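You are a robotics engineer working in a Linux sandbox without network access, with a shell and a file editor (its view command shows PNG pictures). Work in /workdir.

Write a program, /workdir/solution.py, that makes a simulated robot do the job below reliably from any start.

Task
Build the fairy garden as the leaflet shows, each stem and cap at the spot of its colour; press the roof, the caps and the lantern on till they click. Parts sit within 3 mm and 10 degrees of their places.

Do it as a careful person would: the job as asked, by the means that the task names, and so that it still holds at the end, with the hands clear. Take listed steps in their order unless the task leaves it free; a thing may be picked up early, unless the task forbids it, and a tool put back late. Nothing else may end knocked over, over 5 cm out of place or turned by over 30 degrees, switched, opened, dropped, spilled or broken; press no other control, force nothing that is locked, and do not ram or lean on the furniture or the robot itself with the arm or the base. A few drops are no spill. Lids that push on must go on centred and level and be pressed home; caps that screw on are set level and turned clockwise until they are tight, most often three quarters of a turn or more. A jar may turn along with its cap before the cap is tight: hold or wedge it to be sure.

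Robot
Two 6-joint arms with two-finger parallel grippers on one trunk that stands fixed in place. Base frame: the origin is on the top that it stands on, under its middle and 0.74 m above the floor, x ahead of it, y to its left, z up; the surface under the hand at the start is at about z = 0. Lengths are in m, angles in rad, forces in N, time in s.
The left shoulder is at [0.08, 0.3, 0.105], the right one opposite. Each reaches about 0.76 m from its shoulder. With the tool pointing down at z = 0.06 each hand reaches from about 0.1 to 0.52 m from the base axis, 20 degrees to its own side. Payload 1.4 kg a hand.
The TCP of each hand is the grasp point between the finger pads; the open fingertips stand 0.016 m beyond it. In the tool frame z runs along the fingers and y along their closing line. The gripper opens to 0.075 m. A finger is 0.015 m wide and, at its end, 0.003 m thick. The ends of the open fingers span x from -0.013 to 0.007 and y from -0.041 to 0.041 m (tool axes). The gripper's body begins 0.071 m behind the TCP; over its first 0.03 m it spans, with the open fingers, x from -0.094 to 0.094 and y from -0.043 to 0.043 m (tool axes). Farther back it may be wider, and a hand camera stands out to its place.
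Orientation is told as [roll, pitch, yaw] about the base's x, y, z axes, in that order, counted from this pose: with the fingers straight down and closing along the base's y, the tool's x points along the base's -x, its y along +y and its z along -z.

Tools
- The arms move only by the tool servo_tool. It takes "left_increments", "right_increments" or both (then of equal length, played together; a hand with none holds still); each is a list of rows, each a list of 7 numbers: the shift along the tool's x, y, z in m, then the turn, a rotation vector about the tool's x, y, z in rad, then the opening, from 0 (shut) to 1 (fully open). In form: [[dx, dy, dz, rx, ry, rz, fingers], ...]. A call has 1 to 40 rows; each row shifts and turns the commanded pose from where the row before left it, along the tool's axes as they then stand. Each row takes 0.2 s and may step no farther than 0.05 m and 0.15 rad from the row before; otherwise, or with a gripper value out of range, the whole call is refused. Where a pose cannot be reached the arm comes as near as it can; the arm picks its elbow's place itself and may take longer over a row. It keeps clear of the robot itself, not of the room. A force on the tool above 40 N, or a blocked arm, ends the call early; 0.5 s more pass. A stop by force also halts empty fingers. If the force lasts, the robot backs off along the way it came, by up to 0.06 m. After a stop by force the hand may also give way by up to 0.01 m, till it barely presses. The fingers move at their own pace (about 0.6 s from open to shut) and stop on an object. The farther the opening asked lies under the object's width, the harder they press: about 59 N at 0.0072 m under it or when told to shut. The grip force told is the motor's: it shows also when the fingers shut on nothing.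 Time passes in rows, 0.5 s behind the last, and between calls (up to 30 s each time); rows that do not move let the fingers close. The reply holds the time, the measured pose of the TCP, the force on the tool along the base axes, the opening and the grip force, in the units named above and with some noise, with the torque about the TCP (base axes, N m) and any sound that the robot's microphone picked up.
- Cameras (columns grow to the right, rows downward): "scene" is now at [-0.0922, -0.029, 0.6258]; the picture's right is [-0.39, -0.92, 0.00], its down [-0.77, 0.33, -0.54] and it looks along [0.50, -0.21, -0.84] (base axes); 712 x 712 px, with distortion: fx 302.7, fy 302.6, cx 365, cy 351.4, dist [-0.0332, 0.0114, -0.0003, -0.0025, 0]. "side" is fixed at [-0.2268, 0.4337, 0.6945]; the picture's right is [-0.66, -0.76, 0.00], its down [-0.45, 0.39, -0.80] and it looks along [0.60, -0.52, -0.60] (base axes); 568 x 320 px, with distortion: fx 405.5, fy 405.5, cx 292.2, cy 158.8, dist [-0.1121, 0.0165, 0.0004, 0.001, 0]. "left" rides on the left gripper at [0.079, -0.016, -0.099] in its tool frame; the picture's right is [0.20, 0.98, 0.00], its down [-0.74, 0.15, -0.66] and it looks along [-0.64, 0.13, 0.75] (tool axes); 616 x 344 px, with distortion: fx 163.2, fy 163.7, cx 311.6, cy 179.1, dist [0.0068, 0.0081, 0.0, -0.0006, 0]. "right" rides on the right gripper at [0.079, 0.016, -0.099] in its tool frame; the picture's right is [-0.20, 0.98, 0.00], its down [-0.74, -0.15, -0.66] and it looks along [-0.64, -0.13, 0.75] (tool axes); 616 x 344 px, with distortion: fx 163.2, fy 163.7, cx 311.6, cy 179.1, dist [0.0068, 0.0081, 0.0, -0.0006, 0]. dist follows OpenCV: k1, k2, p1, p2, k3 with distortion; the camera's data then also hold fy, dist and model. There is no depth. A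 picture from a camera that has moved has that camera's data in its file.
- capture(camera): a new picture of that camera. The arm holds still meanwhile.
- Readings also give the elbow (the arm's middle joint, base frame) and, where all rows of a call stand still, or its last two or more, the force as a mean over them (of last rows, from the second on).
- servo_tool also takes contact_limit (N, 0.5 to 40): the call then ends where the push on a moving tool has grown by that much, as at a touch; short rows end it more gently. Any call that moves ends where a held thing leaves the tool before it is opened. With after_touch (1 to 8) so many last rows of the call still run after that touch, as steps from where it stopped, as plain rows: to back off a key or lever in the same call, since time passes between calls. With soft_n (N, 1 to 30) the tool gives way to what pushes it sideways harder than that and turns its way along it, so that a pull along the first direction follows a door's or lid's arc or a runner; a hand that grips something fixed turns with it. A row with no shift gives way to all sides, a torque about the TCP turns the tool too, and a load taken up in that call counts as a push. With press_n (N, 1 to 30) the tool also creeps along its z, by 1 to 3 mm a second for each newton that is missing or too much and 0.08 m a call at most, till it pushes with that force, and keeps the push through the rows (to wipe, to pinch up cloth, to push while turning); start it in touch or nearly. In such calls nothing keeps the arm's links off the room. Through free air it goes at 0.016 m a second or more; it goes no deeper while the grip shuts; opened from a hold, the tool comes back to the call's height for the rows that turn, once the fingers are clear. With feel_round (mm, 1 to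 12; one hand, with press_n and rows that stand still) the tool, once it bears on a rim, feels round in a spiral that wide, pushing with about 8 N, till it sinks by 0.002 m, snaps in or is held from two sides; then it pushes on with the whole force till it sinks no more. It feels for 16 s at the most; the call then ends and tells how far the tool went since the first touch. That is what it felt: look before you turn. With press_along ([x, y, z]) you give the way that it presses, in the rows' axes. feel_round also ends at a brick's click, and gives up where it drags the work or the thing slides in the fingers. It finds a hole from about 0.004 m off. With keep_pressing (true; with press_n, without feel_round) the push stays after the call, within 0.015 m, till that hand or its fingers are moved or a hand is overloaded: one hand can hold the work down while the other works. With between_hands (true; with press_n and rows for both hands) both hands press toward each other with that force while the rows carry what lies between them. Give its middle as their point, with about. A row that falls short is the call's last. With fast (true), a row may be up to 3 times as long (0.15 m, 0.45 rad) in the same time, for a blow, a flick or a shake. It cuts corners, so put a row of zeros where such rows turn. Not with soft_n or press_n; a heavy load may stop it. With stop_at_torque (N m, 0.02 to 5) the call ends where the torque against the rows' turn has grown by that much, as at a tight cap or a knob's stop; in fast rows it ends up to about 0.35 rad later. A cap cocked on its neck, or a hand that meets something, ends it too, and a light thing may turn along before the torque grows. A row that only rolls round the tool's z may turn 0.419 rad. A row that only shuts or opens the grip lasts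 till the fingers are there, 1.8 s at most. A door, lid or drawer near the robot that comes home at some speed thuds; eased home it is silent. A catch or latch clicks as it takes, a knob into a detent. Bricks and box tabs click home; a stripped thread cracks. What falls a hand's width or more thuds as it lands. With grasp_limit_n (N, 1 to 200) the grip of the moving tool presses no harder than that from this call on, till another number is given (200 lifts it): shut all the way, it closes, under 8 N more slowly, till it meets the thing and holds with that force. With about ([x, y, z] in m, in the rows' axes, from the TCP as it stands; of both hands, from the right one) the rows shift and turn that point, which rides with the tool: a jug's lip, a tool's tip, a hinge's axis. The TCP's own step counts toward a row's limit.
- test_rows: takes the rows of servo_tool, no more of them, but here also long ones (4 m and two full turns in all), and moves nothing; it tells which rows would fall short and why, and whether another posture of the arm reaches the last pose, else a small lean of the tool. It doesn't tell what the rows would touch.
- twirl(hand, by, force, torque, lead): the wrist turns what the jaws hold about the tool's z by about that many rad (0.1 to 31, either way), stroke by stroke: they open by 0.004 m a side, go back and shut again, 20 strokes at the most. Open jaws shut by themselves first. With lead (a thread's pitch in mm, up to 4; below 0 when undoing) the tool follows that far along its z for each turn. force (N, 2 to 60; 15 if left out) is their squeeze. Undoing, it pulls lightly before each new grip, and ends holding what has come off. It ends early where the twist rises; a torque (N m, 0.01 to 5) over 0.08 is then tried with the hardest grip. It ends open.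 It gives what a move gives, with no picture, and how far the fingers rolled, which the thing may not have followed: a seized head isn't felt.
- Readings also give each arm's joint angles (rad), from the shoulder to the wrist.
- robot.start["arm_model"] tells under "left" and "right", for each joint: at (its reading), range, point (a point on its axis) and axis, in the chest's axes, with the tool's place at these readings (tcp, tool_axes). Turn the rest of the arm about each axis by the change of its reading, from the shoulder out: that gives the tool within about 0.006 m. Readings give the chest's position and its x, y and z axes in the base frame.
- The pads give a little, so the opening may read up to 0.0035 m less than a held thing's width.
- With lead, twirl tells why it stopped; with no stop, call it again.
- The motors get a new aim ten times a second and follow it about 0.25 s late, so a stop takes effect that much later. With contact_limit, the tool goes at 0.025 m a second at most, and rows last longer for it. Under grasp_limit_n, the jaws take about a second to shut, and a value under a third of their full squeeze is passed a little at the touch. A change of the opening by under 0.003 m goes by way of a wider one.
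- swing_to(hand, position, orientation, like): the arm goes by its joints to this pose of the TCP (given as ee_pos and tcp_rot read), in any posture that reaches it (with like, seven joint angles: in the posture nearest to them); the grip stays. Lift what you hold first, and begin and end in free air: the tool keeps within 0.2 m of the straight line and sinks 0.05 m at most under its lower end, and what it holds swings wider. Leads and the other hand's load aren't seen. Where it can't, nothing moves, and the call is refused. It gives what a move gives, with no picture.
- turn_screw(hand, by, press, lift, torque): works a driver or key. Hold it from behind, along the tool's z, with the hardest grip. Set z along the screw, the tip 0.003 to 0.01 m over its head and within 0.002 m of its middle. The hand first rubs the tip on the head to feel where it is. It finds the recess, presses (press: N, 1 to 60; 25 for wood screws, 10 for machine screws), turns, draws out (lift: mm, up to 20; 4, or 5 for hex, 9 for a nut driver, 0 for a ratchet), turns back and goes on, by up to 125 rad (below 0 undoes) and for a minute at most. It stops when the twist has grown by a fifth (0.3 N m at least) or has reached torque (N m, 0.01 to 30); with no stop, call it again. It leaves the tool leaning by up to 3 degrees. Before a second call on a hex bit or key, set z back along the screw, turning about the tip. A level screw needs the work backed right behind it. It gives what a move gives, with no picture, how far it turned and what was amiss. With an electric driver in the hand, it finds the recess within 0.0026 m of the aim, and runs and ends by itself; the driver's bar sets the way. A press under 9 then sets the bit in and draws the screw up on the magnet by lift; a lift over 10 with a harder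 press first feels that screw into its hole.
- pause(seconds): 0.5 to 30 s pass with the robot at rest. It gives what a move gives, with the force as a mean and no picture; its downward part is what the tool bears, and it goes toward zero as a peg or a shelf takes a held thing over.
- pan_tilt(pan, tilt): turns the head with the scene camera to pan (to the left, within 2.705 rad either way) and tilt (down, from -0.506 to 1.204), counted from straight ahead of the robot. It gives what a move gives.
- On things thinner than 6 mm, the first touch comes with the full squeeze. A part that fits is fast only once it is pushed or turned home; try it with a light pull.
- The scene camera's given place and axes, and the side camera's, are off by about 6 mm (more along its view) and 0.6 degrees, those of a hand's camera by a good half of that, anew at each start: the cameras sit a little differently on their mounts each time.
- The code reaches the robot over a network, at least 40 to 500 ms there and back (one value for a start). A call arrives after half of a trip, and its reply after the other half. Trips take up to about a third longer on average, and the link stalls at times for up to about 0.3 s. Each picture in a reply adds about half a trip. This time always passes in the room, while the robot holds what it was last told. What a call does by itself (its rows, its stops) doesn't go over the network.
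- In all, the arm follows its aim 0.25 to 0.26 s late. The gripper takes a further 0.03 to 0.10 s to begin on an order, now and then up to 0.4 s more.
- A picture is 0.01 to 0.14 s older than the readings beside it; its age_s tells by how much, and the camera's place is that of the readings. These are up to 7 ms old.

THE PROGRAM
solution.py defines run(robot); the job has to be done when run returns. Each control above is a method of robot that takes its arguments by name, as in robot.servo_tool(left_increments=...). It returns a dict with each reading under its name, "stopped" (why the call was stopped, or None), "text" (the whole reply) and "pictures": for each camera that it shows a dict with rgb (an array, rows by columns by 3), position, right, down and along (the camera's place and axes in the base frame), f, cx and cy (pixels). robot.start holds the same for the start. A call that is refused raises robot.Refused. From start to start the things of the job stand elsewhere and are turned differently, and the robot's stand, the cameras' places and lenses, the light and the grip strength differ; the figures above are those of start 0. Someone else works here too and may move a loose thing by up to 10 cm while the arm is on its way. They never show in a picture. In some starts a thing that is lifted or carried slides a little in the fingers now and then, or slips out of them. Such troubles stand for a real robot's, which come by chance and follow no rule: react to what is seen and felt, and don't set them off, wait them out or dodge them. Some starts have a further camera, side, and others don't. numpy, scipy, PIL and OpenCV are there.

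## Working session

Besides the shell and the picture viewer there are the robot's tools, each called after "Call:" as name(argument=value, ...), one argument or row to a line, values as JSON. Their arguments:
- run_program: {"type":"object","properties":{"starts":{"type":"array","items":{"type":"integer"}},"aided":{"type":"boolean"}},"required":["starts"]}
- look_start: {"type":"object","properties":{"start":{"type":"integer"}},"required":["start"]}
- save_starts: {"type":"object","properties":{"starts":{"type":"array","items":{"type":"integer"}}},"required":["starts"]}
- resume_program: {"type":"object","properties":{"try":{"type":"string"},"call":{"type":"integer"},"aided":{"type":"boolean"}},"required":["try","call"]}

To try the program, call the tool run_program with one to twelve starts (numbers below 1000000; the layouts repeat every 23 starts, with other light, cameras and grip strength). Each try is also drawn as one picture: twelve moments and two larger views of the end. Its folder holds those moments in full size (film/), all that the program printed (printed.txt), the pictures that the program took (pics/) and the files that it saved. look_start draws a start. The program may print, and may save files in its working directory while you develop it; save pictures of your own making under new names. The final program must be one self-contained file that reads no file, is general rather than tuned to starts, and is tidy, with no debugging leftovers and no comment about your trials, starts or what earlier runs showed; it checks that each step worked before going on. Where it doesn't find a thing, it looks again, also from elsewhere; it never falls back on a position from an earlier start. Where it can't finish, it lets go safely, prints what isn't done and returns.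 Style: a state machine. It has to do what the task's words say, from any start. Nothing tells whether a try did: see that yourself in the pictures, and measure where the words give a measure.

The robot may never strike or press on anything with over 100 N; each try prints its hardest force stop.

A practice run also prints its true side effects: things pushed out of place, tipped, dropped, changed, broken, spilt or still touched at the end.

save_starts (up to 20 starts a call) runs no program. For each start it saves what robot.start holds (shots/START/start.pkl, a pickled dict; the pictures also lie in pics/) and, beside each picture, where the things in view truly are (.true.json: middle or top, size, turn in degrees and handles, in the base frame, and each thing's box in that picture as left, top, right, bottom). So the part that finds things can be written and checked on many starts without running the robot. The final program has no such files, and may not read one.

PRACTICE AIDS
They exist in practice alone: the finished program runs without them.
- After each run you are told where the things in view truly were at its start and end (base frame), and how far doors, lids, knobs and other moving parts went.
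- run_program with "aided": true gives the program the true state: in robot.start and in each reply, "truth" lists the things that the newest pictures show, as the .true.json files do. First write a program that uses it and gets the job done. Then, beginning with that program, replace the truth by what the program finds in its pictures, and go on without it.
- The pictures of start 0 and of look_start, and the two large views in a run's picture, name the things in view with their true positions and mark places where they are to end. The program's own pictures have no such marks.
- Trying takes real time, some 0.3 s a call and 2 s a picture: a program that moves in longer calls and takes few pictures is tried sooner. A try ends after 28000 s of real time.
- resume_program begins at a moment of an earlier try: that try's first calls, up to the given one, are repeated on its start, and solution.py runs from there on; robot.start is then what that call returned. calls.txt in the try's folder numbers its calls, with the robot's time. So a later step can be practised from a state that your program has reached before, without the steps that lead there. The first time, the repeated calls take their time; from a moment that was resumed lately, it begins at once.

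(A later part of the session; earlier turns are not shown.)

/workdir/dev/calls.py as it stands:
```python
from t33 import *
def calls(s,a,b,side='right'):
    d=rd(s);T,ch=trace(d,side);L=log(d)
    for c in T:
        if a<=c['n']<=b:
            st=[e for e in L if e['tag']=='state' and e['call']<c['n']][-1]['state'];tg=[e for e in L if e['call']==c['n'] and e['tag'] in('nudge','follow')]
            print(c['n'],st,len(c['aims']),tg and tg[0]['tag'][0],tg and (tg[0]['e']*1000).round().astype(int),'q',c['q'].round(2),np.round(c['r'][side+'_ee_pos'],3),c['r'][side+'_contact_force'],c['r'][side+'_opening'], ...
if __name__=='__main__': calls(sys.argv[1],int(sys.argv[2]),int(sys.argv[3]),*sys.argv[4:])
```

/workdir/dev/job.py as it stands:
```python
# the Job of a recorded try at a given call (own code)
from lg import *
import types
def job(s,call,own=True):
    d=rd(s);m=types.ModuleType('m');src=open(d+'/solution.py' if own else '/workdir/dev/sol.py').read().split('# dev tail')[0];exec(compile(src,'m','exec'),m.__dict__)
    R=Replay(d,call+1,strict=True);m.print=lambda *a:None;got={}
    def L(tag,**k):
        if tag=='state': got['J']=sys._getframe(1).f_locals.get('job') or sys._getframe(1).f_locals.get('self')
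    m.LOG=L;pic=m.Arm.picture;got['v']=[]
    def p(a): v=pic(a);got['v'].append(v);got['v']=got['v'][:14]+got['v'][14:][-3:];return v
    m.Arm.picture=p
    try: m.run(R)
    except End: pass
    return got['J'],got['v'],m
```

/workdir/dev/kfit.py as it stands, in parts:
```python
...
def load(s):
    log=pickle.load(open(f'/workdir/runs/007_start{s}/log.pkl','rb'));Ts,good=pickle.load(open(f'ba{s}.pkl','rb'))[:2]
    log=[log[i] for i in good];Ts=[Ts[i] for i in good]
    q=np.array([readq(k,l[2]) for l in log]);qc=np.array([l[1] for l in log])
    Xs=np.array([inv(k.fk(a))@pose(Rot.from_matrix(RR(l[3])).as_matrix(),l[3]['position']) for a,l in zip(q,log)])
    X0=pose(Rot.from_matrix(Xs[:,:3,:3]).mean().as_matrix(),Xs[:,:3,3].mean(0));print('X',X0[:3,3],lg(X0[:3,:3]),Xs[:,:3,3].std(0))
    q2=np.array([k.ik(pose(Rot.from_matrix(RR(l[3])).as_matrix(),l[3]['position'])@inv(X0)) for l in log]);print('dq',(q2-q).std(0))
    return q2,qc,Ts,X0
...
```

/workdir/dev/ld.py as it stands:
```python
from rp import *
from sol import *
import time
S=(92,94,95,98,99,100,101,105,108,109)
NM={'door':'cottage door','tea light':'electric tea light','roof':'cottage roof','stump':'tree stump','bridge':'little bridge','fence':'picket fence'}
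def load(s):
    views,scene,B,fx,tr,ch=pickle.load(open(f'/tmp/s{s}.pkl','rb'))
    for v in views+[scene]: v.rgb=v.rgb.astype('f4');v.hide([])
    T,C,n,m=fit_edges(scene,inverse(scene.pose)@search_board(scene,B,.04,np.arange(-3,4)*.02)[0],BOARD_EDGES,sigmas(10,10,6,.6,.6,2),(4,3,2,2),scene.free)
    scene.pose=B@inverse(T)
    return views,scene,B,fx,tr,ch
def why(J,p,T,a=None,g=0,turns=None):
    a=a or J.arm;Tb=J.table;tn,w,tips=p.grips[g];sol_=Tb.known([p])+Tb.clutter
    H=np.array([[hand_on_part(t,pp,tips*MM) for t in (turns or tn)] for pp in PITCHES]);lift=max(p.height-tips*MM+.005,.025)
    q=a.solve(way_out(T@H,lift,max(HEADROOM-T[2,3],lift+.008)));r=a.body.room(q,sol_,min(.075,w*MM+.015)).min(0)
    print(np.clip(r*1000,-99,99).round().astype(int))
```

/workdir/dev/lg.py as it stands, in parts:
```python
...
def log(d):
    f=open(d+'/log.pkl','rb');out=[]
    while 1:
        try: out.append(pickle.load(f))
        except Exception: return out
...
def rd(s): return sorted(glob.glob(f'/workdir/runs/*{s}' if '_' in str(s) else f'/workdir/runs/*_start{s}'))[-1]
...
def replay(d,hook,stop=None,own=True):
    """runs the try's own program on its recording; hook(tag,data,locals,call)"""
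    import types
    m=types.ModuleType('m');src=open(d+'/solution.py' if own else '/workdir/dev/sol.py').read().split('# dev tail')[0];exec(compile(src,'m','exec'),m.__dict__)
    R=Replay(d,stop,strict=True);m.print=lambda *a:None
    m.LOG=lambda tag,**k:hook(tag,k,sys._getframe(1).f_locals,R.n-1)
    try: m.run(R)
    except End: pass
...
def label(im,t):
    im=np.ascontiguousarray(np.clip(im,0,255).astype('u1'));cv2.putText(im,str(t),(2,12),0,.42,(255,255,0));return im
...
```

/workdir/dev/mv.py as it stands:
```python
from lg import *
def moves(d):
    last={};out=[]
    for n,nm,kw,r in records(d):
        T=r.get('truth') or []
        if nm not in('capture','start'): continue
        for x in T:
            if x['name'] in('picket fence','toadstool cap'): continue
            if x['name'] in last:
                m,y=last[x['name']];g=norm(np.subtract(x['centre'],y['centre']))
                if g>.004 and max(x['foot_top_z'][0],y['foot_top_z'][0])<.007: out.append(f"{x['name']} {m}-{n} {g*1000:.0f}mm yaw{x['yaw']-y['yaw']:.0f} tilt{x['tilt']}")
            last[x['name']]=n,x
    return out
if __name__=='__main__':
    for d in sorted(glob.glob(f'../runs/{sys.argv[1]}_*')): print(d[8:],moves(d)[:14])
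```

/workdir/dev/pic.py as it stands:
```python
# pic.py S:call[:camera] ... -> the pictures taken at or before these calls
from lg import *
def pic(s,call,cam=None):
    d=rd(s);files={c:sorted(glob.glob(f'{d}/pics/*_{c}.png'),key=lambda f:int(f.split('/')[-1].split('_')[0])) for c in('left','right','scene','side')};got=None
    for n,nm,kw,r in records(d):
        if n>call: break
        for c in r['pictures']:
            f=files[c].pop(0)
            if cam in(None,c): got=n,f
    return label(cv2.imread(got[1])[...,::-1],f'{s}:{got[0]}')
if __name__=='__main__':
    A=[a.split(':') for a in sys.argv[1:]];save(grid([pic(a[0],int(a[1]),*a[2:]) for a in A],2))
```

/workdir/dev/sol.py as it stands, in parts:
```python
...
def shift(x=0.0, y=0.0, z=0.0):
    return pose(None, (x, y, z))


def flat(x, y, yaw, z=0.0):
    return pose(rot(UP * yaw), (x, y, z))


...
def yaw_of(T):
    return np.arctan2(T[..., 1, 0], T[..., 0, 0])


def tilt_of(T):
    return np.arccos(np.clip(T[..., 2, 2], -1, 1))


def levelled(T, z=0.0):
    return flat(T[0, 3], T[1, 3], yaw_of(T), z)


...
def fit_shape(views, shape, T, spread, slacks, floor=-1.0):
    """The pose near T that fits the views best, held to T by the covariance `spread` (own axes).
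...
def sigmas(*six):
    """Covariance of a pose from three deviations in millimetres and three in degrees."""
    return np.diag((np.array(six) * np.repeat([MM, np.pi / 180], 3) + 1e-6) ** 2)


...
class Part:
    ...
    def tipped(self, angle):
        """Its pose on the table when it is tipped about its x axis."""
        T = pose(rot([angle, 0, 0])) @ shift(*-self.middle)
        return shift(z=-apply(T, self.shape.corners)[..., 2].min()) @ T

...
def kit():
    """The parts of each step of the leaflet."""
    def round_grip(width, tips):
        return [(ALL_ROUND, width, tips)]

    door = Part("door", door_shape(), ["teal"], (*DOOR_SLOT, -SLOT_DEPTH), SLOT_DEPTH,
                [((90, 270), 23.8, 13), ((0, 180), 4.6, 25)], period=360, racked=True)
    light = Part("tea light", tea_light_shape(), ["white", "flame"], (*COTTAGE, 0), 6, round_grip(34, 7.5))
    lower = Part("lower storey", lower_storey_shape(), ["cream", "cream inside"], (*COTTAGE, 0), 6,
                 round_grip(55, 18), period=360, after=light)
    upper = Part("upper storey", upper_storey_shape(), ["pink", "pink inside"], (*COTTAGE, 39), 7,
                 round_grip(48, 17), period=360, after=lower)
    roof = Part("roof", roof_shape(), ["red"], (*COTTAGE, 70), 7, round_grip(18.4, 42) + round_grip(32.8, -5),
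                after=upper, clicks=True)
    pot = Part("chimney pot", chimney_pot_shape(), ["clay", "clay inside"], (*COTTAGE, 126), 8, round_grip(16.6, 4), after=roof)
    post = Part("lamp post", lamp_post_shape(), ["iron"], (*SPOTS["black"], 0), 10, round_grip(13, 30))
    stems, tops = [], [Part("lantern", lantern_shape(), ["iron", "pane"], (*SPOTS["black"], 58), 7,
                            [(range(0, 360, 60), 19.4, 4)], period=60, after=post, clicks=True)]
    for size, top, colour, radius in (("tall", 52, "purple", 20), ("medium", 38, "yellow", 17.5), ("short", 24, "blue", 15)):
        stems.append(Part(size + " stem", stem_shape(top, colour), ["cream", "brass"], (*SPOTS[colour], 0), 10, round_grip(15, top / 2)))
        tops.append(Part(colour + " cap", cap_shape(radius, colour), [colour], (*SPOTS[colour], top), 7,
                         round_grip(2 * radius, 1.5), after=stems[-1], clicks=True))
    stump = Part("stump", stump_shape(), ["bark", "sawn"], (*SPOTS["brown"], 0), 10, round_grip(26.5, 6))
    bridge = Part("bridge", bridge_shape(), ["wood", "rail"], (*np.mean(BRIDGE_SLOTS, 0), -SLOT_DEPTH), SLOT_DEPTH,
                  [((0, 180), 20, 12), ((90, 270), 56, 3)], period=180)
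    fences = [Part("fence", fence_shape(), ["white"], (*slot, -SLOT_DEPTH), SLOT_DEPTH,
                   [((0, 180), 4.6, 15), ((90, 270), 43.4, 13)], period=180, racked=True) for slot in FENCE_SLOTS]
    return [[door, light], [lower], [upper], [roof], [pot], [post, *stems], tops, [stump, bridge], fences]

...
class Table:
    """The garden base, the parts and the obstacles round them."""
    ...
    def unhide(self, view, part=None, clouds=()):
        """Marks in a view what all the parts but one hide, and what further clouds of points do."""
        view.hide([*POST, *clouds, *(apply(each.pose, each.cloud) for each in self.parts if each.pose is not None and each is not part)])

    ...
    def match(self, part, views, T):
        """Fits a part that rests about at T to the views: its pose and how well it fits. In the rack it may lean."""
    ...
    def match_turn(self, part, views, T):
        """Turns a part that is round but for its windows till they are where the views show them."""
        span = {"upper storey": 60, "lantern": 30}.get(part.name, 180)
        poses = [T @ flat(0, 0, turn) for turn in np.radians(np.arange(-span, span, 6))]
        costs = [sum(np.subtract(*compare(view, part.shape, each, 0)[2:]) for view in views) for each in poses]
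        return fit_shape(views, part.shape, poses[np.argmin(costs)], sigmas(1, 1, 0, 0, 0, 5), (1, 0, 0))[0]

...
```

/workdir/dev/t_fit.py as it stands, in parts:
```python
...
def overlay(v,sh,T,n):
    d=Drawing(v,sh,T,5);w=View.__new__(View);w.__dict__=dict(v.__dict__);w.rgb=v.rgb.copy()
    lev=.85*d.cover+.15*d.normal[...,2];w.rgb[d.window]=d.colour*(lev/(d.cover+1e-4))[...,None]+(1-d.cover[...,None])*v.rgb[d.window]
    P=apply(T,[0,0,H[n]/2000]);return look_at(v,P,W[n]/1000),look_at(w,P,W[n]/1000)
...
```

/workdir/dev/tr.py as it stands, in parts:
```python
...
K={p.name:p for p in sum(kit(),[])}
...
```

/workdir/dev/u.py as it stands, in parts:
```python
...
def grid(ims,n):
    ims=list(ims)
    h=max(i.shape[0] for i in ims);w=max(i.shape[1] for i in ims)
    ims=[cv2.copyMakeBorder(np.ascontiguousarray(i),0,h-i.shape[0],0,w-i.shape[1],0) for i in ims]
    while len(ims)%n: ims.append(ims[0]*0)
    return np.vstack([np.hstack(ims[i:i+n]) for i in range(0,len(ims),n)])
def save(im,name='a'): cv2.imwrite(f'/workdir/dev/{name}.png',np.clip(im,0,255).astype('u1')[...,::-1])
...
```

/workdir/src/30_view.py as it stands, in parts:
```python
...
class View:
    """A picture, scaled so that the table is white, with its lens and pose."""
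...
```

```bash
cd /workdir/dev && cat ../src/34_shape.py ov.py
```

```text
# ---------------------------------------------------------------- shapes

def lathe(profile, sides=24, start=0.0):
    """Faces of a turned body; its profile (radius, height, paint) runs outwards, up and inwards."""
    ring, faces = circle(sides, start), []
    for (r0, z0, _), (r1, z1, paint) in zip(profile, profile[1:]):
        cuts = np.linspace((r0, z0), (r1, z1), int(np.hypot(r1 - r0, z1 - z0) / 14) + 2)
        loops = [np.c_[ring * r, np.full(sides, z)] for r, z in cuts]
        for low, high in zip(loops, loops[1:]):
            faces += [(np.array([low[i - 1], low[i], high[i], high[i - 1]]), paint) for i in range(sides)]
    return faces


def slab(xs, bottoms, tops, front, back, paint):
    """Faces of a flat piece between two curves over x, which reaches from y = front to y = back."""
    xs, bottoms, tops = np.broadcast_arrays(xs, bottoms, tops)
    cuts = [np.array([(x, front, low), (x, back, low), (x, back, high), (x, front, high)], float)
            for x, low, high in zip(xs, bottoms, tops)]
    faces = [np.array([a[i - 1], a[i], b[i], b[i - 1]]) for a, b in zip(cuts, cuts[1:]) for i in range(4)]
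    return [(face, paint) for face in faces + [cuts[0][::-1], cuts[-1]]]


def boss(profile, radius, height, degrees):
    """A small turned body that stands out of a wall, so many degrees round from the front."""
    T = flat(0, 0, np.radians(degrees)) @ pose(rot([np.pi / 2, 0, 0]), (0, -radius, height))
    return [(apply(T, corners), paint) for corners, paint in lathe(profile, 12)]


class Shape:
    """A body made of painted four-cornered faces."""

    def __init__(self, faces, trim=()):
        corners, paints = zip(*faces, *trim)
        self.corners = np.array(corners) * MM
        self.colours = np.array([PAINTS[paint] for paint in paints], np.float32)
        self.centres = self.corners.mean(1)
        cross = np.cross(self.corners[:, 2] - self.corners[:, 0], self.corners[:, 3] - self.corners[:, 1])
        self.areas, self.normals = norm(cross) / 2, unit(cross * 1e6)
        self.lead = np.repeat([0.0, 0.01], [len(faces), len(trim)])


class Drawing:
    """How a shape would look in a view: colour, cover, normal and depth within a window."""

    def __init__(self, view, shape, T, margin, fine=3):
        self.cover = None
        C = inverse(view.pose) @ T
        centres, normals = apply(C, shape.centres), shape.normals @ C[:3, :3].T
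        facing = (centres * normals).sum(1)
        shown = np.flatnonzero((facing < -1e-6) & (centres[:, 2] > 0.02))
        if len(shown) == 0:
            return
        shown = shown[np.argsort(shape.lead[shown] - norm(centres[shown]))]
        corners = apply(C, shape.corners[shown])
        pixels = view.pixels(corners)
        low = np.maximum(pixels.min((0, 1)) - margin, 0).astype(int)
        high = np.minimum(pixels.max((0, 1)) + margin + 2, view.size).astype(int)
        if (high - low <= margin + 3).any():
            return
        self.window = np.s_[low[1]:high[1], low[0]:high[0]]
        faces = np.zeros((high - low)[::-1] * fine, np.uint16)
        for number, face in enumerate((((pixels - low + 0.5) * fine - 0.5) * 16).round().astype(np.int32), 1):
            cv2.fillConvexPoly(faces, face, number, 8, 4)
        table = np.zeros((2, len(shown) + 1, 4), np.float32)
        table[0, 1:, :3], table[1, 1:, :3], table[:, 1:, 3] = shape.colours[shown], shape.normals[shown] @ T[:3, :3].T, 1
        colour, normal = (cv2.resize(column.take(faces, 0), high - low, interpolation=cv2.INTER_AREA) for column in table)
        self.colour, self.normal, self.cover = colour[..., :3], normal[..., :3], colour[..., 3]
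        face = faces[fine // 2::fine, fine // 2::fine].astype(int) - 1
        slant = np.minimum((normals[shown][face] * view.grid[self.window]).sum(2), -1e-6)
        depth = np.clip(facing[shown][face] / slant, corners[..., 2].min(1)[face], corners[..., 2].max(1)[face])
        self.depth = np.where(face >= 0, depth, FAR).astype(np.float32)


def fill(image, known, sigma):
    """A smoothed image in which what is known spreads over the rest."""
    both = np.dstack([image * known[..., None], known])
    both = blur(both, sigma) + 0.003 * cv2.blur(both, (25, 25)) + 1e-6 * both.mean((0, 1))
    return both[..., :-1] / (both[..., -1:] + 1e-12)


def compare(view, shape, T, slack, floor=-1.0):
    """Sets a drawing of the shape against the picture, allowing for an offset of `slack` pixels.

    What lies under the height `floor` counts as hidden.
    Returns the normal equations for a better pose, and the misfit with and without the shape.
    """
    drawing = Drawing(view, shape, T, 6 + 2 * slack)
    if drawing.cover is None or (drawing.depth < FAR).sum() < 12:
        return np.zeros((6, 6)), np.zeros(6), 0.0, 0.0
    seen = view.rgb[drawing.window]
    colour, normal, cover = (blur(layer, 0.7) for layer in (drawing.colour, drawing.normal, drawing.cover))
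    depth = fill(drawing.depth[..., None], np.float32(drawing.depth < FAR), 0.8)
    surface = view.grid[drawing.window] * depth
    free = (view.depth[drawing.window] > depth[..., 0]) & (surface @ view.pose[2, :3] + view.pose[2, 3] > floor)
    free = cv2.erode(np.float32(free), np.ones((3, 3)))
    away = cv2.distanceTransform(np.uint8(drawing.cover < 0.5), cv2.DIST_L2, 3)
    behind = fill(seen, np.clip(away - 1.4 - slack, 0, 1) * free, 1.5)
    weight = free * (away < 3 + 1.5 * slack)
    own = seen - (1 - cover[..., None]) * behind

    # Light: a level that depends on the way a face turns, and a slowly changing shade.
    terms = np.dstack([np.ones_like(cover), normal / (cover[..., None] + 1e-4)])
    power, product = (colour ** 2).sum(2), (colour * own).sum(2)
    stray = ((own - colour * (product / (power + 1e-4))[..., None]) ** 2).sum(2)
    trust = weight * cover ** 2 / (1 + stray / 0.08 ** 2)
    flat_terms = terms.reshape(-1, 4)
    firm = 0.02 * (trust * power).sum() + 0.01
    light = np.linalg.solve(flat_terms.T @ (flat_terms * (trust * power).reshape(-1, 1)) + firm * np.eye(4),
                            flat_terms.T @ (trust * product).ravel() + firm * DAYLIGHT)
    level = np.clip(terms @ np.float32(light), 0.35, 1.5)
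    firm = 0.15 * (trust * power).sum() / (trust.sum() + 1e-3) + 1e-4
    shade = (blur(trust * level * product, 3 + 2 * slack) + firm) / (blur(trust * level ** 2 * power, 3 + 2 * slack) + firm)
    colour, shade = colour * level[..., None], np.clip(shade, 0.7, 1.3)[..., None]

    slopes = [shade * np.gradient(colour, axis=axis) - behind * np.gradient(cover, axis=axis)[..., None] for axis in (1, 0)]
    layers = [layer @ CONTRAST for layer in (own - shade * colour, seen - behind, *slopes)]
    gap, plain, *slopes = (blur(layer * free[..., None], 0.7 * slack) for layer in layers) if slack else layers
    misfit, without = (gap ** 2).sum(2), (plain ** 2).sum(2)
    usual = np.median(misfit[weight > 0]) + 0.015 ** 2 if weight.any() else 1.0
    slopes = np.stack(slopes, -1)[weight > 0]
    steep = (slopes ** 2).sum((1, 2))
    scale = usual + steep * (0.4 + 0.5 * slack) ** 2
    root = np.sqrt(1 / (1 + misfit[weight > 0] / scale / 3) / scale / 12)[:, None]
    C = inverse(view.pose) @ T
    flow = motion(view, surface[weight > 0].astype(float), C[:3, 3], C[:3, :3])
    J = (-(slopes * root[..., None]) @ flow).reshape(-1, 6)
    cost = [(weight * np.log1p(each / 0.06 ** 2)).sum() for each in (misfit, without)]
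    return J.T @ J, J.T @ (gap[weight > 0] * root).ravel(), *cost


def fit_shape(views, shape, T, spread, slacks, floor=-1.0):
    """The pose near T that fits the views best, held to T by the covariance `spread` (own axes).

    Returns the pose and the share of the pictures' contrast there that the shape explains.
    """
    centre, prior = T, np.linalg.inv(spread)
    for slack in slacks:
        H, g, misfit, without = (sum(terms) for terms in zip(*(compare(view, shape, T, slack, floor) for view in views)))
        T = T @ step(np.linalg.solve(H + prior, 1.2 * g - prior @ between(centre, T)))
    return T, (without - misfit) / (without + 10)


def best_fit(fits):
    return max(fits, key=lambda fit: fit[1])


def sigmas(*six):
    """Covariance of a pose from three deviations in millimetres and three in degrees."""
    return np.diag((np.array(six) * np.repeat([MM, np.pi / 180], 3) + 1e-6) ** 2)


def spread_about(T, spread):
    """A covariance that is given in the axes of the pose T, as it is in the frame that T is given in."""
    A = np.kron(np.eye(2), T[:3, :3])
    A[:3, 3:] = np.cross(T[:3, 3], T[:3, :3].T).T
    return A @ spread @ A.T
from u import *
from sol import *
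def overlay(v,shape,T,n=200,pad=8,line=True):
    d=Drawing(v,shape,T,pad)
    if d.cover is None: return np.zeros((n,n,3))
    im=v.rgb[d.window];k=n/max(im.shape[:2]);im=cv2.resize(im,None,fx=k,fy=k,interpolation=cv2.INTER_CUBIC)*200;c=np.uint8(cv2.resize(d.cover,None,fx=k,fy=k,interpolation=cv2.INTER_CUBIC)>.5)
    if line:
        e=(c-cv2.erode(c,np.ones((2,2))))|(cv2.dilate(c,np.ones((2,2)))-c);e[::2]=0;im[e>0]=(255,0,255)
    return im[::-1,::-1] if v.size[0]!=v.size[1] else im
```

```bash
cd /workdir/dev && cat > t64.py <<'EOF'
from job import *
import copy
d=rd(141);V={}
def hook(tag,k,loc,call):
    if tag=='above' and k['name']=='lower storey':
        v=loc['view'];loc['table'].unhide(v,loc['part']);V[call]=(dict(v.__dict__),k['T'])
replay(d,hook,425)
pickle.dump(V,open('ls141.pkl','wb'))
EOF
export OMP_NUM_THREADS=1 OPENBLAS_NUM_THREADS=1; python t64.py; cat > t65.py <<'EOF'
from tr import *
V=pickle.load(open('ls141.pkl','rb'));ims=[]
for c,(dd,T) in V.items():
    v=View.__new__(View);v.__dict__.update(dd);ims.append(label(overlay(v,K['lower storey'].shape,T,230,line=False),c))
save(grid(ims[:12],6))
EOF
python t65.py
```

```text
(no output)
```

View /workdir/dev/a.png

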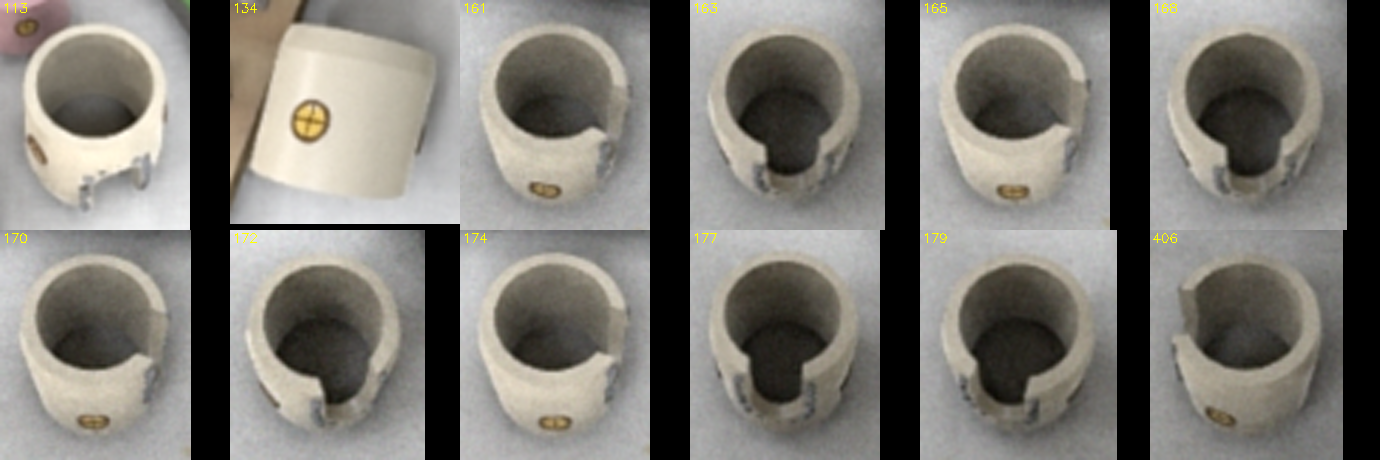

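```bash
cd /workdir/dev && cat > t66.py <<'EOF'
from tr import *
V=pickle.load(open('ls141.pkl','rb'));tb=Table();part=K['lower storey']
print({n:np.degrees(p.rests).round() for n,p in K.items()})
def flipped(part,T):
    ang=part.rests[abs(part.rests-(np.pi-tilt_of(T))).argmin()]
    return levelled(T@shift(*part.middle))@flat(0,0,np.pi)@part.tipped(ang)
for c,(dd,T) in V.items():
    v=View.__new__(View);v.__dict__.update(dd);out=[]
    for P in (T,flipped(part,T)):
        P,q=tb.match(part,[v],P);P2=tb.match_turn(part,[v],P);out+=[round(np.degrees(tilt_of(P))),round(q,2),round(fit_shape([v],part.shape,P2,sigmas(1,1,1,0,0,5),(0,0))[1]/part.usual_fit,2),'|']
    print(c,*out)
EOF
python t66.py; python lg.py 139,141,142,147 pot "short stem" tea | cut -c1-900
```

```text
{'door': array([-89.,   0.,  89.]), 'tea light': array([  0.,  90., 133.]), 'lower storey': array([  0.,  88., 180.]), 'upper storey': array([  0.,  94., 180.]), 'roof': array([  0., 130.]), 'chimney pot': array([  0.,  90., 180.]), 'lamp post': array([ 0., 95.]), 'tall stem': array([ 0., 95.]), 'medium stem': array([ 0., 97.]), 'short stem': array([  0., 102.]), 'lantern': array([ 0., 90.]), 'purple cap': array([  0., 173.]), 'yellow cap': array([  0., 173.]), 'blue cap': array([  0., 173.]), 'stump': array([  0.,  96., 180.]), 'bridge': array([  0.,  90., 180.]), 'fence': array([ 0., 90.])}
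113 0 1.13 1.13 | 180 0.94 1.04 |
134 88 1.21 1.22 | 88 1.24 1.29 |
161 0 1.05 1.06 | 180 1.0 1.1 |
163 0 0.79 0.82 | 180 0.8 1.02 |
165 0 1.06 1.07 | 180 1.03 1.12 |
168 0 0.81 0.84 | 180 0.82 1.04 |
170 0 1.04 1.06 | 180 1.01 1.12 |
172 0 0.82 0.86 | 180 0.82 1.03 |
174 0 1.03 1.06 | 180 1.03 1.12 |
177 0 0.86 0.88 | 180 0.79 1.07 |
179 0 0.9 0.9 | 180 0.81 1.08 |
406 0 1.12 1.13 | 180 1.2 1.22 |
408 0 0.76 0.76 | 180 0.63 0.95 |
411 0 1.1 1.1 | 180 1.18 1.21 |
413 0 0.77 0.78 | 180 0.61 0.95 |
415 0 1.12 1.12 | 180 1.2 1.21 |
418 0 0.75 0.76 | 180 0.63 0.95 |
420 0 1.12 1.12 | 180 1.2 1.21 |
422 0 0.73 0.74 | 180 0.65 0.93 |
019_start139 
70 tea light r s-5 p0.00 t150 r9/9 G o32.5(0.2 -1.0 -1.1|-0.0 -0.1 -0.2) M77 q0.83(4.0 -0.0 -0.8|0.0 0.0 -0.0) M81 q1.08(-2.3 0.2 1.1|0.0 0.0 -0.0) L81 q1.07(-3.2 0.5 3.2|0.0 5.5 -0.0) M86 q1.03(-0.1 0.0 -0.0|-0.0 0.0 0.0) 2.5<-0.0,-0.2> 5.7<-0.0,-0.2> F5/0.1 M92 q0.95(0.9 0.0 -0.4|-0.0 -0.0 0.0) S(-0.4 0.5 0.3)c0.9 V q1.08(-0.2 0.1 -0.0|0.1 0.2 0.0)
189 chimney pot r s-9 p-0.30 t120 r6/5 G o0.0(-0.7 0.5 -1.5|-0.1 -0.1 0.0) !198 grasp not gripped
200 chimney pot r s-10 p-0.30 t60 r7/5 [rev chimney pot q-42.51 1mm]
210 chimney pot r s-10 p-0.30 t60 r7/5 G o15.1(1.0 0.4 0.6|0.4 0.1 -0.0) M218 q1.21(0.0 0.1 -0.7|0.0 -0.0 -0.0) M222 q1.22(0.8 0.1 -0.6|0.0 -0.0 -0.0) L222 q1.24(2.1 0.0 -1.7|-0.0 1.4 -0.0) M226 q1.15(-0.0 0.0 -0.0|0.0 0.0 -0.0) 2.3<-0.4,-0.1> 6.5<-0.4,-0.1> F5/-0.4 M233 q1.16(-0.1 0.0 -0.1|0.0 0.0 -0.0) S(-0.7 0.1 -0.1)c1.0 V q1.17(-0.0 0.4 -0.0|0.0 -0.0 0.0)
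323 short stem r s-11 p-0.60 t0 r9/9 G o12.6(-0.5 0.9 -0.4|-0.2 -0.2 -0.0) M331 q1.24(1.8 0.4 -0.0|0.0 0.0 -0.0) M334 q1.31(0.2 -0.0 0.1|-0.0 0.0 0.0) L334 q1.31(1.3 -0.1 -0.5|-0.0 1.9 -0.0) M340 q1.41(0.0 0.0 -0.0|0.0 0.0 -0.0) 1.1<0.1,-0.3>t(-0.2 1.0 0.4)c0.0 3.8<-1.4,-0.5> 7.2<-1.4,-0.5> F5/2.0 F10/-0.2 M360 q1.39(0.9 0.0 0.1|0.0 -0.0 -0.0) S(-0.8 -1.3 0.9)c1.0 V q1.31(0.3 -0.5 -0.0|-0.0 -0.1 -0.0)
019_start141 
81 tea light l s-6 p-0.15 t15 r9/9 G o32.3(-0.3 0.3 -0.0|0.1 0.4 -0.2) M89 q0.79(5.3 0.0 -0.2|0.0 0.0 0.0) M93 q1.10(-3.3 -0.7 0.8|0.0 0.0 0.0) L93 q1.11(-5.2 -1.0 2.6|-0.0 3.9 0.0) M99 q1.04(-0.0 -0.0 -0.0|0.0 -0.0 -0.0) 5.1<-0.2,0.2> F5/0.6 F10/-1.4 M107 q0.96(1.3 -0.0 -0.4|0.0 -0.0 -0.0) S(1.1 2.4 -1.1)c0.9 V q1.02(0.3 -0.0 0.0|0.1 -0.2 -0.0)
510 short stem r s-6 p0.00 t105 r9/9 G o0.0(-0.0 -0.7 -0.4|-0.4 -0.0 0.1) !516 grasp not gripped
519 short stem r s-9 p-0.60 t75 r7/9 [rev short stem q-8.22 9mm]
529 short stem r s-14 p-0.75 t75 r2/9 STOP G o12.5(-2.8 -0.5 -0.3|-0.1 -0.3 0.2) M538 q1.08(-0.3 0.3 1.3|0.1 0.0 -0.0)
546 short stem r s-6 p0.00 t45 r9/9 [rev short stem q0.82 6mm] G o12.9(-0.2 0.5 0.1|0.2 0.4 -0.2) M557 q1.13(0.6 -0.1 0.3|0.0 0.0 -0.0) M561 q1.31(-0.9 0.2 0.8|0.0 0.0 -0.0) L561 q1.37(-0.5 0.1 0.1|0.0 3.0 -0.0) M567 q1.30(0.0 0.0 0.0|0.0 0.0 -0.0) 4.7<-0.1,-0.3> F5/0.4 M574 q1.30(0.1 0.0 0.1|0.0 0.0 -0.0) S(0.1 -0.6 0.9)c1.0 V q1.19(-0.3 0.1 0.0|0.0 0.0 0.0)
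019_start142 
78 tea light r s-6 p0.00 t135 r9/9 G o0.0(-0.6 -0.1 0.4|0.3 0.5 -0.5) !87 grasp not gripped
89 tea light r s-6 p0.00 t-150 r9/9 [rev tea light q-1.68 8mm]
100 tea light r s-6 p-0.15 t180 r9/9 G o32.3(-0.1 -1.3 -0.1|0.0 0.0 0.3) M110 q0.90(3.5 -0.1 -0.5|0.0 0.0 -0.0) M114 q1.11(-2.9 0.1 1.4|0.0 0.0 -0.0) L114 q1.09(-4.0 0.4 2.9|0.0 5.3 -0.0) M119 q1.04(-0.1 -0.0 -0.0|0.0 0.0 -0.0) 5.4<-0.8,-0.5> F5/0.5 M128 q0.92(0.1 -0.1 -0.0|0.0 -0.0 -0.0) S(0.3 -0.5 0.7)c0.9 V q1.01(0.1 -0.6 0.0|-0.0 0.2 0.0)
221 chimney pot r s-8 p-0.30 t120 r7/5 G o15.4(-0.1 -0.9 -0.3|0.0 -0.1 0.1) M230 q1.22(0.6 -0.0 0.5|-0.0 0.0 -0.0) M233 q1.22(0.4 -0.1 -0.0|-0.0 0.0 -0.0) L233 q1.22(0.7 -0.1 -0.4|-0.0 0.1 -0.0) M239 q1.13(-0.1 0.0 -0.0|0.0 0.0 -0.0) 6.6<-0.0,0.0> F5/0.6 F10/-1.8 M244 q1.23(-0.2 -0.0 -0.0|0.0 0.0 -0.0) S(-0.1 0.0 -0.9)c1.0 V q1.17(-0.4 -0.4 -0.0|0.0 0.0 0.0)
346 short stem r s-6 p-0.15 t45 r9/9 G o12.8(-0.9 -0.6 -0.6|-0.1 0.3 0.2) M355 q1.10(0.5 -0.0 0.3|0.0 -0.0 -0.0) M359 q1.36(-1.2 0.1 0.8|0.0 0.0 0.0) L359 q1.41(-0.9 0.2 0.5|0.0 2.3 -0.0) M365 q1.34(0.0 0.0 0.0|0.0 0.0 0.0) 0.9<0.4,0.3>t(-0.0 0.9 0.1)c0.0 5.3<-0.4,-0.9> F5/2.1 F10/0.3 M384 q1.27(0.3 -0.0 0.1|0.0 0.0 0.0) S(-0.3 -1.2 0.5)c1.0 V q1.21(-0.3 -0.3 -0.0|-0.0 0.0 0.0)
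019_start147 
65 tea light r s-16 p0.45 t30 r4/3 G o32.2(-1.0 0.2 -0.8|0.1 -0.1 -0.2) M74 q0.49(0.1 -0.1 -0.3|0.0 0.0 0.0) M77 q0.89(-0.1 0.1 -0.2|0.0 0.0 0.0) L77 q0.87(0.3 -0.0 -1.6|0.0 2.2 -0.0) M84 q0.92(0.0 -0.0 -0.0|-0.0 0.0 0.0) 2.5<-0.3,-0.3> 3.7<-0.3,-0.3>t(0.3 -0.7 -2.2)c0.3 2.3<-0.0,-0.3> 3.8<-0.0,-0.3>t(-0.6 -0.2 -2.7)c0.2 1.0<-0.1,0.5>t(0.6 0.4 -1.6)c0.0 5.3<-0.8,0.3> F5/-1.7 M120 q0.91(0.1 -0.1 -0.3|-0.0 0.0 0.0) S(-0.8 -0.1 -1.1)c1.0 V q1.11(-0.0 -0.2 -0.0|-0.0 -0.1 0.0)
233 chimney pot r s-8 p-0.30 t105 r7/5 G o0.0(0.7 0.3 0.6|-0.1 0.5 -0.1) !241 grasp not gripped
243 chimney pot r s-10 p-0.30 t45 r7/5 [rev chimney pot q-23.29 8mm]
253 chimney pot r s-9 p-0.30 t165 r7/5 G o14.9(0.5 -0.1 -0.0|-0.1 0.3 0.2) M262 q1.24(1.2 -0.0 0.5|0.0 -0.0 -0.0) M266 q1.23(0.6 0.0 -0.1|0.0 -0.0 -0.0) L266 q1.23(1.3 0.0 -0.8|0.0 0.5 -0.0) M269 q1.21(-0.0 0.0 -0.0|0.0 0.0 -0.0) 6.5<-0.3,0.1> F5/0.9 F10/-0.8 M274 q1.19(-0.1 0.0 -0.1|0.0 0.0 -0.0) S(-0.0 0.4 -0.1)c1.0 V q1.07(-0.4 -0.0 0.0|-0.0 0.0 0.0)
363 short stem r s-6 p-0.15 t30 r9/9 G o13.0(-0.7 0.7 -0.6|-0.1 -0.2 -0.1) M372 q1.12(0.6 0.1 0.2|0.0 0.0 -0.0) M376 q1.33(-1.0 0.2 0.7|0.0 0.0 -0.0) L376 q1.39(-0.7 0.2 0.4|0.0 2.2 -0.0) M382 q1.38(0.0 0.0 0.0|0.0 0.0 -0.0) 6.9<0.1,-0.4> F5/1.1 F10/-0.3 M389 q1.33(0.2 0.0 0.1|0.0 0.0 -0.0) S(-0.7 -0.5 0.4)c1.0 V q1.20(-0.4 -0.1 0.0|0.0 0.0 -0.0)
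```

```bash
cd /workdir/dev && python mv.py 019; python lg.py 143
```

```text
019_start138 []
019_start139 ['chimney pot 191-202 87mm yaw3 tilt0']
019_start140 []
019_start141 ['lower storey 118-126 67mm yaw0 tilt92', 'lower storey 140-151 268mm yaw258 tilt180', 'short stem 512-521 92mm yaw1 tilt0', 'short stem 531-538 5mm yaw-5 tilt12', 'short stem 538-548 169mm yaw7 tilt0', 'little bridge 731-737 5mm yaw-1 tilt12', 'little bridge 737-748 171mm yaw213 tilt0']
019_start142 ['electric tea light 80-92 65mm yaw7 tilt0']
019_start143 ['garden base 16-19 51mm yaw1 tilt0']
019_start144 ['little bridge 580-591 153mm yaw-21 tilt0']
019_start146 []
019_start147 ['chimney pot 235-245 96mm yaw3 tilt0', 'short stem 366-372 5mm yaw1 tilt0']
019_start148 ['short stem 360-365 4mm yaw0 tilt0']
019_start149 []
019_start151 []
019_start143  | 58 door r s-8 p-0.05 t90 r8/9 5.7 F5/0.3 | 89 tea light r s-6 p-0.15 t150 r9/9 5.8 F5/-0.1 | 122 lower storey r s-7 p-0.15 t105 r9/9 4.8 F5/1.1 F10/0.5 S(0.5 -0.9 1.2)c0.8 | 151 upper storey r s-8 p-0.30 t120 r9/9 | 153 upper storey r s-8 p-0.30 t135 r9/9 !164 carry it has slid in the f | 173 upper storey r s-7 p-0.15 t90 r9/9 5.8 F5/0.9 F10/0.3 | 206 roof r s-12 p-0.75 t135 r9/9 3.4 3.6 0.3 5.4 | 262 chimney pot r s-10 p-0.45 t135 r7/5 0.9 5.7 F5/0.1 | 302 lamp post r s-8 p0.00 t30 r9/9 [rev fence q1.06 6mm] 1.4 1.7 2.6 F5/-0.9 | 340 tall stem r s-6 p-0.15 t75 r9/9 1.9 8.0 F5/1.5 F10/-0.9 | 374 medium stem r s-6 p-0.15 t60 r9/9 1.2 0.3 5.5 F5/-0.3 | 426 short stem r s-6 p-0.30 t60 r9/9 7.1 F5/-1.1 | 457 lantern r s-8 p-0.15 t60 r7/7 | 459 lantern r s-8 p-0.15 t120 r7/7 6.4 F7/-0.8 F12/-2.3C | 483 purple cap r s-8 p-0.30 t75 r5/9 5.0 F7/0.3 F12/-0.6 F18/-2.4C | 513 yellow cap r s-8 p-0.15 t45 r4/9 7.1 F7/-1.9 F12/-2.9 F18/-4.7C | 542 blue cap r s-8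 p-0.30 t-0 r5/9 !549 grasp stopped in row 6 (ri | 551 blue cap r s-8 p0.00 t105 r4/9 4.0 8.2 F7/-2.2 F12/-2.8 F18/-4.3C | 580 stump r s-6 p-0.30 t60 r8/9 7.6 F5/-1.3 | 607 bridge r s-8 p0.15 t0 r9/8 2.7 3.4 F5/-1.3 !639 make_room no way to grip it | 640 fence r s-12 p-0.05 t0 r3/9 [rev fence q1.13 9mm] | 642 fence r s-14 p-0.25 t-0 r3/9 [rev fence q0.85 17mm] !649 grasp not gripped | 651 fence r s-11 p-0.25 t90 r8/6 !658 grasp the arm was held up | 659 fence r s-15 p-0.10 t90 r2/9 STOP [rev fence q1.05 14mm] [rev fence q0.79 13mm] | 661 fence r s-17 p0.00 t90 r1/9 STOP [rev fence q0.80 6mm] !665 grasp the arm was held up | 666 fence r s-18 p-0.10 t-0 r2/9 [rev fence q1.02 10mm] !668 make_room no way to grip it | 670 fence r s-14 p0.00 t180 r2/9 [rev fence q0.54 11mm] !678 grasp not gripped !680 make_room no way to grip it | 689 fence r s-8 p-0.20 t180 r9/9 1.4 5.2 F5/-0.9 !727 make_room no way to grip it | 728 fence r s-11 p-0.20 t180 r9/3 2.0 6.8 F5/-0.1 | 770 fence r s-21 p-0.45 t90 r2/6 !784 grasp not gripped | 794 fence r s-25 p-0.65 t90 r3/6 !807 grasp the fingers don't ge | 808 fence r s-31 p-0.65 t90 r3/6 !821 grasp not gripped !832 make_room no way to grip it !841 make_room no way to grip it | 850 fence r s-25 p-0.10 t90 r9/5 !860 grasp not gripped
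```

```bash
cd /workdir/dev && python lg.py 143 upper "blue cap" | cut -c1-600; python tr.py 143 "upper storey" 150 170; python calls.py 143 545 551; python - <<'EOF'
from lg import *
for e in log(rd(143)):
    if e['tag']=='rack' or e.get('name')in('fence','door') and e['tag'] in('found','review'): print(e['call'],e['tag'],e.get('name'),e['T'][:3,3],round(np.degrees(yaw_of(e['T']))),round(np.degrees(tilt_of(e['T']))),round(e.get('quality'),2),round(e.get('worth',0),2))
    if e['tag']=='wall': print(e['T'][:3,3])
EOF
python pic.py 143:59 143:304 143:641 143:643 143:544 143:660
```

```text
019_start143 
151 upper storey r s-8 p-0.30 t120 r9/9
153 upper storey r s-8 p-0.30 t135 r9/9 G o48.4(-0.1 -1.2 -0.0|-0.2 -0.0 0.2) M161 q1.12(-1.0 -0.0 1.8|0.1 0.1 0.0) M164 q0.67(-0.0 0.0 -5.3|0.0 0.1 0.6) L164 q1.04(-2.2 0.4 -8.8|-0.1 7.0 0.0) !164 carry it has slid in the f
173 upper storey r s-7 p-0.15 t90 r9/9 G o47.3(1.6 -0.8 -1.1|0.4 -0.0 -0.0) M183 q1.15(-0.3 -0.1 1.6|0.2 0.1 0.2) M187 q1.14(-0.9 0.2 0.9|0.1 0.1 -0.6) L187 q1.11(-1.1 0.3 1.0|0.0 2.8 -0.0) M192 q1.11(0.1 -0.0 0.0|0.0 0.0 0.0) 5.8<-0.5,-0.1> F5/0.9 F10/0.3 M202 q1.10(0.1 -0.0 -0.2|0.0 0.0 0.0) S(0.4 -0.8 0.9)c0.9 V q1.14(0.2 0.7 -0.0|-0.3 0.1 0.6)
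542 blue cap r s-8 p-0.30 t-0 r5/9 !549 grasp stopped in row 6 (ri
551 blue cap r s-8 p0.00 t105 r4/9 G o28.7(-0.2 -0.1 0.2|-0.7 0.3 0.1) M559 q1.00(0.4 -0.0 -0.9|0.0 0.0 -0.0) M562 q1.09(-0.5 -0.2 0.0|0.0 0.0 0.0) L562 q1.05(-2.6 0.2 3.3|0.0 17.1 0.0) M568 q1.04(-0.0 -0.0 0.0|0.0 0.0 0.0) 4.0<0.4,0.0> 8.2<0.4,0.0> F7/-2.2 F12/-2.8 F18/-4.3C V q0.99(0.2 0.1 -0.0|-0.0 0.0 0.0)
153 above (array([-1.7,  0.3,  0.4]), 'tilt', 0)
155 above (array([0.1, 0.8, 0.4]), 'tilt', 0)
161 measure (array([ 0.6, -2.3, -1.4]), 'tilt', 0)
164 measure (array([ 0.3,  0.2, -6.6]), 'tilt', 1)
164 measure (array([ 3.5, -0.2, -2.8]), 'tilt', 1)
545 grasp 7 f [  6 -15 -20  16   1   0] q [-1.1  -0.24  2.31  0.79  1.7   0.45] [ 0.162 -0.508  0.054] [-1.6, 2.0, 4.4] 0.0447 / the right forearm leant on something, up to 13 N
546 grasp 6 n [  6 -13  12  12   1   0] q [-1.1  -0.23  2.34  0.78  1.7   0.45] [ 0.158 -0.499  0.045] [-1.8, 2.9, -0.9] 0.0447 / the right forearm leant on something, up to 8 N
548 grasp 6 n [-4 -1 -1 -3  0  0] q [-1.11 -0.23  2.34  0.76  1.7   0.45] [ 0.159 -0.506  0.046] [-0.7, -1.3, -1.0] 0.0447 
549 grasp 7 [] [] q [-1.11 -0.2   2.4   0.66  1.7   0.45] [ 0.159 -0.506  0.024] [0.3, 0.1, -1.1] 0.0447 / the right forearm leant on something, up to 11 N / stops s
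551 recover 13 f [ 2 -2 -7  6  1  2] q [-1.1  -0.27  2.15  0.99  1.7   0.45] [ 0.16  -0.506  0.1  ] [0.4, -0.9, 1.4] 0.0447 / the right forearm leant on something, up to 7 N / stops so
[ 0.25   -0.7978  0.5   ]
38 rack None [ 0.2042  0.1147 -0.    ] -90 0 0.04 0
38 found fence [ 0.5328 -0.3752  0.    ] -30 0 1.14 0
38 found fence [ 0.5094 -0.2095  0.    ] -90 0 1.09 0
38 found fence [ 0.5193 -0.2991  0.    ] -89 0 1.08 0
58 rack None [0.1935 0.1134 0.    ] -91 0 0.54 0
58 found door [0.1334 0.1136 0.005 ] -91 0 0.96 0
60 rack None [ 0.195   0.1142 -0.    ] -90 0 0.37 0
60 review door [0.1347 0.1143 0.005 ] -90 0 1.11 1.04
304 review fence [ 0.5389 -0.3743  0.    ] -35 0 1.06 0.91
642 review fence [ 0.5006 -0.2091  0.    ] -85 0 1.13 0.91
644 review fence [ 0.5006 -0.2094  0.    ] -85 0 1.06 0.86
644 review fence [ 0.519  -0.2826  0.    ] -86 0 0.85 0.47
653 review fence [ 0.5389 -0.3781  0.    ] -40 0 1.0 0.77
653 review fence [ 0.4989 -0.2122  0.    ] -76 0 0.69 0.58
653 review fence [ 0.5202 -0.2821  0.    ] -87 0 0.85 0.74
661 review fence [ 0.5472 -0.3671  0.    ] -26 0 1.05 0.98
661 review fence [ 0.5166 -0.2943  0.    ] -85 0 0.79 0.82
664 review fence [ 0.5509 -0.3674  0.    ] -18 0 1.11 0.99
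664 review fence [ 0.5168 -0.2998  0.    ] -88 0 0.8 0.88
668 review fence [ 0.49   -0.2166  0.    ] -76 0 1.02 0.95
672 review fence [ 0.5513 -0.3666  0.    ] -26 0 0.62 1.05
672 review fence [ 0.5057 -0.2986  0.    ] -78 0 0.54 0.99
689 rack None [0.1953 0.1145 0.    ] -91 0 0.49 0
689 found fence [0.2153 0.1147 0.005 ] -91 0 1.21 0
689 found fence [0.175  0.1156 0.005 ] -91 0 1.25 0
689 found fence [ 0.5694 -0.3752  0.    ] -31 0 1.08 0
691 rack None [ 0.192   0.1147 -0.    ] -91 0 0.55 0
691 review fence [0.2124 0.1154 0.005 ] -91 0 1.24 0.96
691 review fence [0.1719 0.1161 0.005 ] -91 0 1.36 1.0
730 rack None [ 0.1942  0.1138 -0.    ] -91 0 0.54 0
730 review fence [0.214  0.1142 0.005 ] -91 0 1.32 1.0
770 rack None [ 0.1947  0.1155 -0.    ] -91 0 0.58 0
770 found fence [ 0.5499 -0.3038  0.    ] -86 0 1.08 0
772 review fence [ 0.5481 -0.3024  0.    ] -87 0 1.13 0.95
794 rack None [ 0.196   0.1162 -0.    ] -91 0 0.5 0
794 found fence [ 0.551  -0.2818  0.    ] -89 0 1.28 0
832 rack None [ 0.1946  0.1148 -0.    ] -91 0 0.63 0
832 found fence [ 0.5768 -0.3216  0.0023] -98 90 0.93 0
841 rack None [ 0.1941  0.1156 -0.    ] -91 0 0.53 0
841 found fence [ 0.5536 -0.345   0.0023] 90 90 1.11 0
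850 rack None [ 0.1949  0.115  -0.    ] -91 0 0.53 0
850 found fence [ 0.4953 -0.2542  0.02  ] -80 0 1.26 0
```

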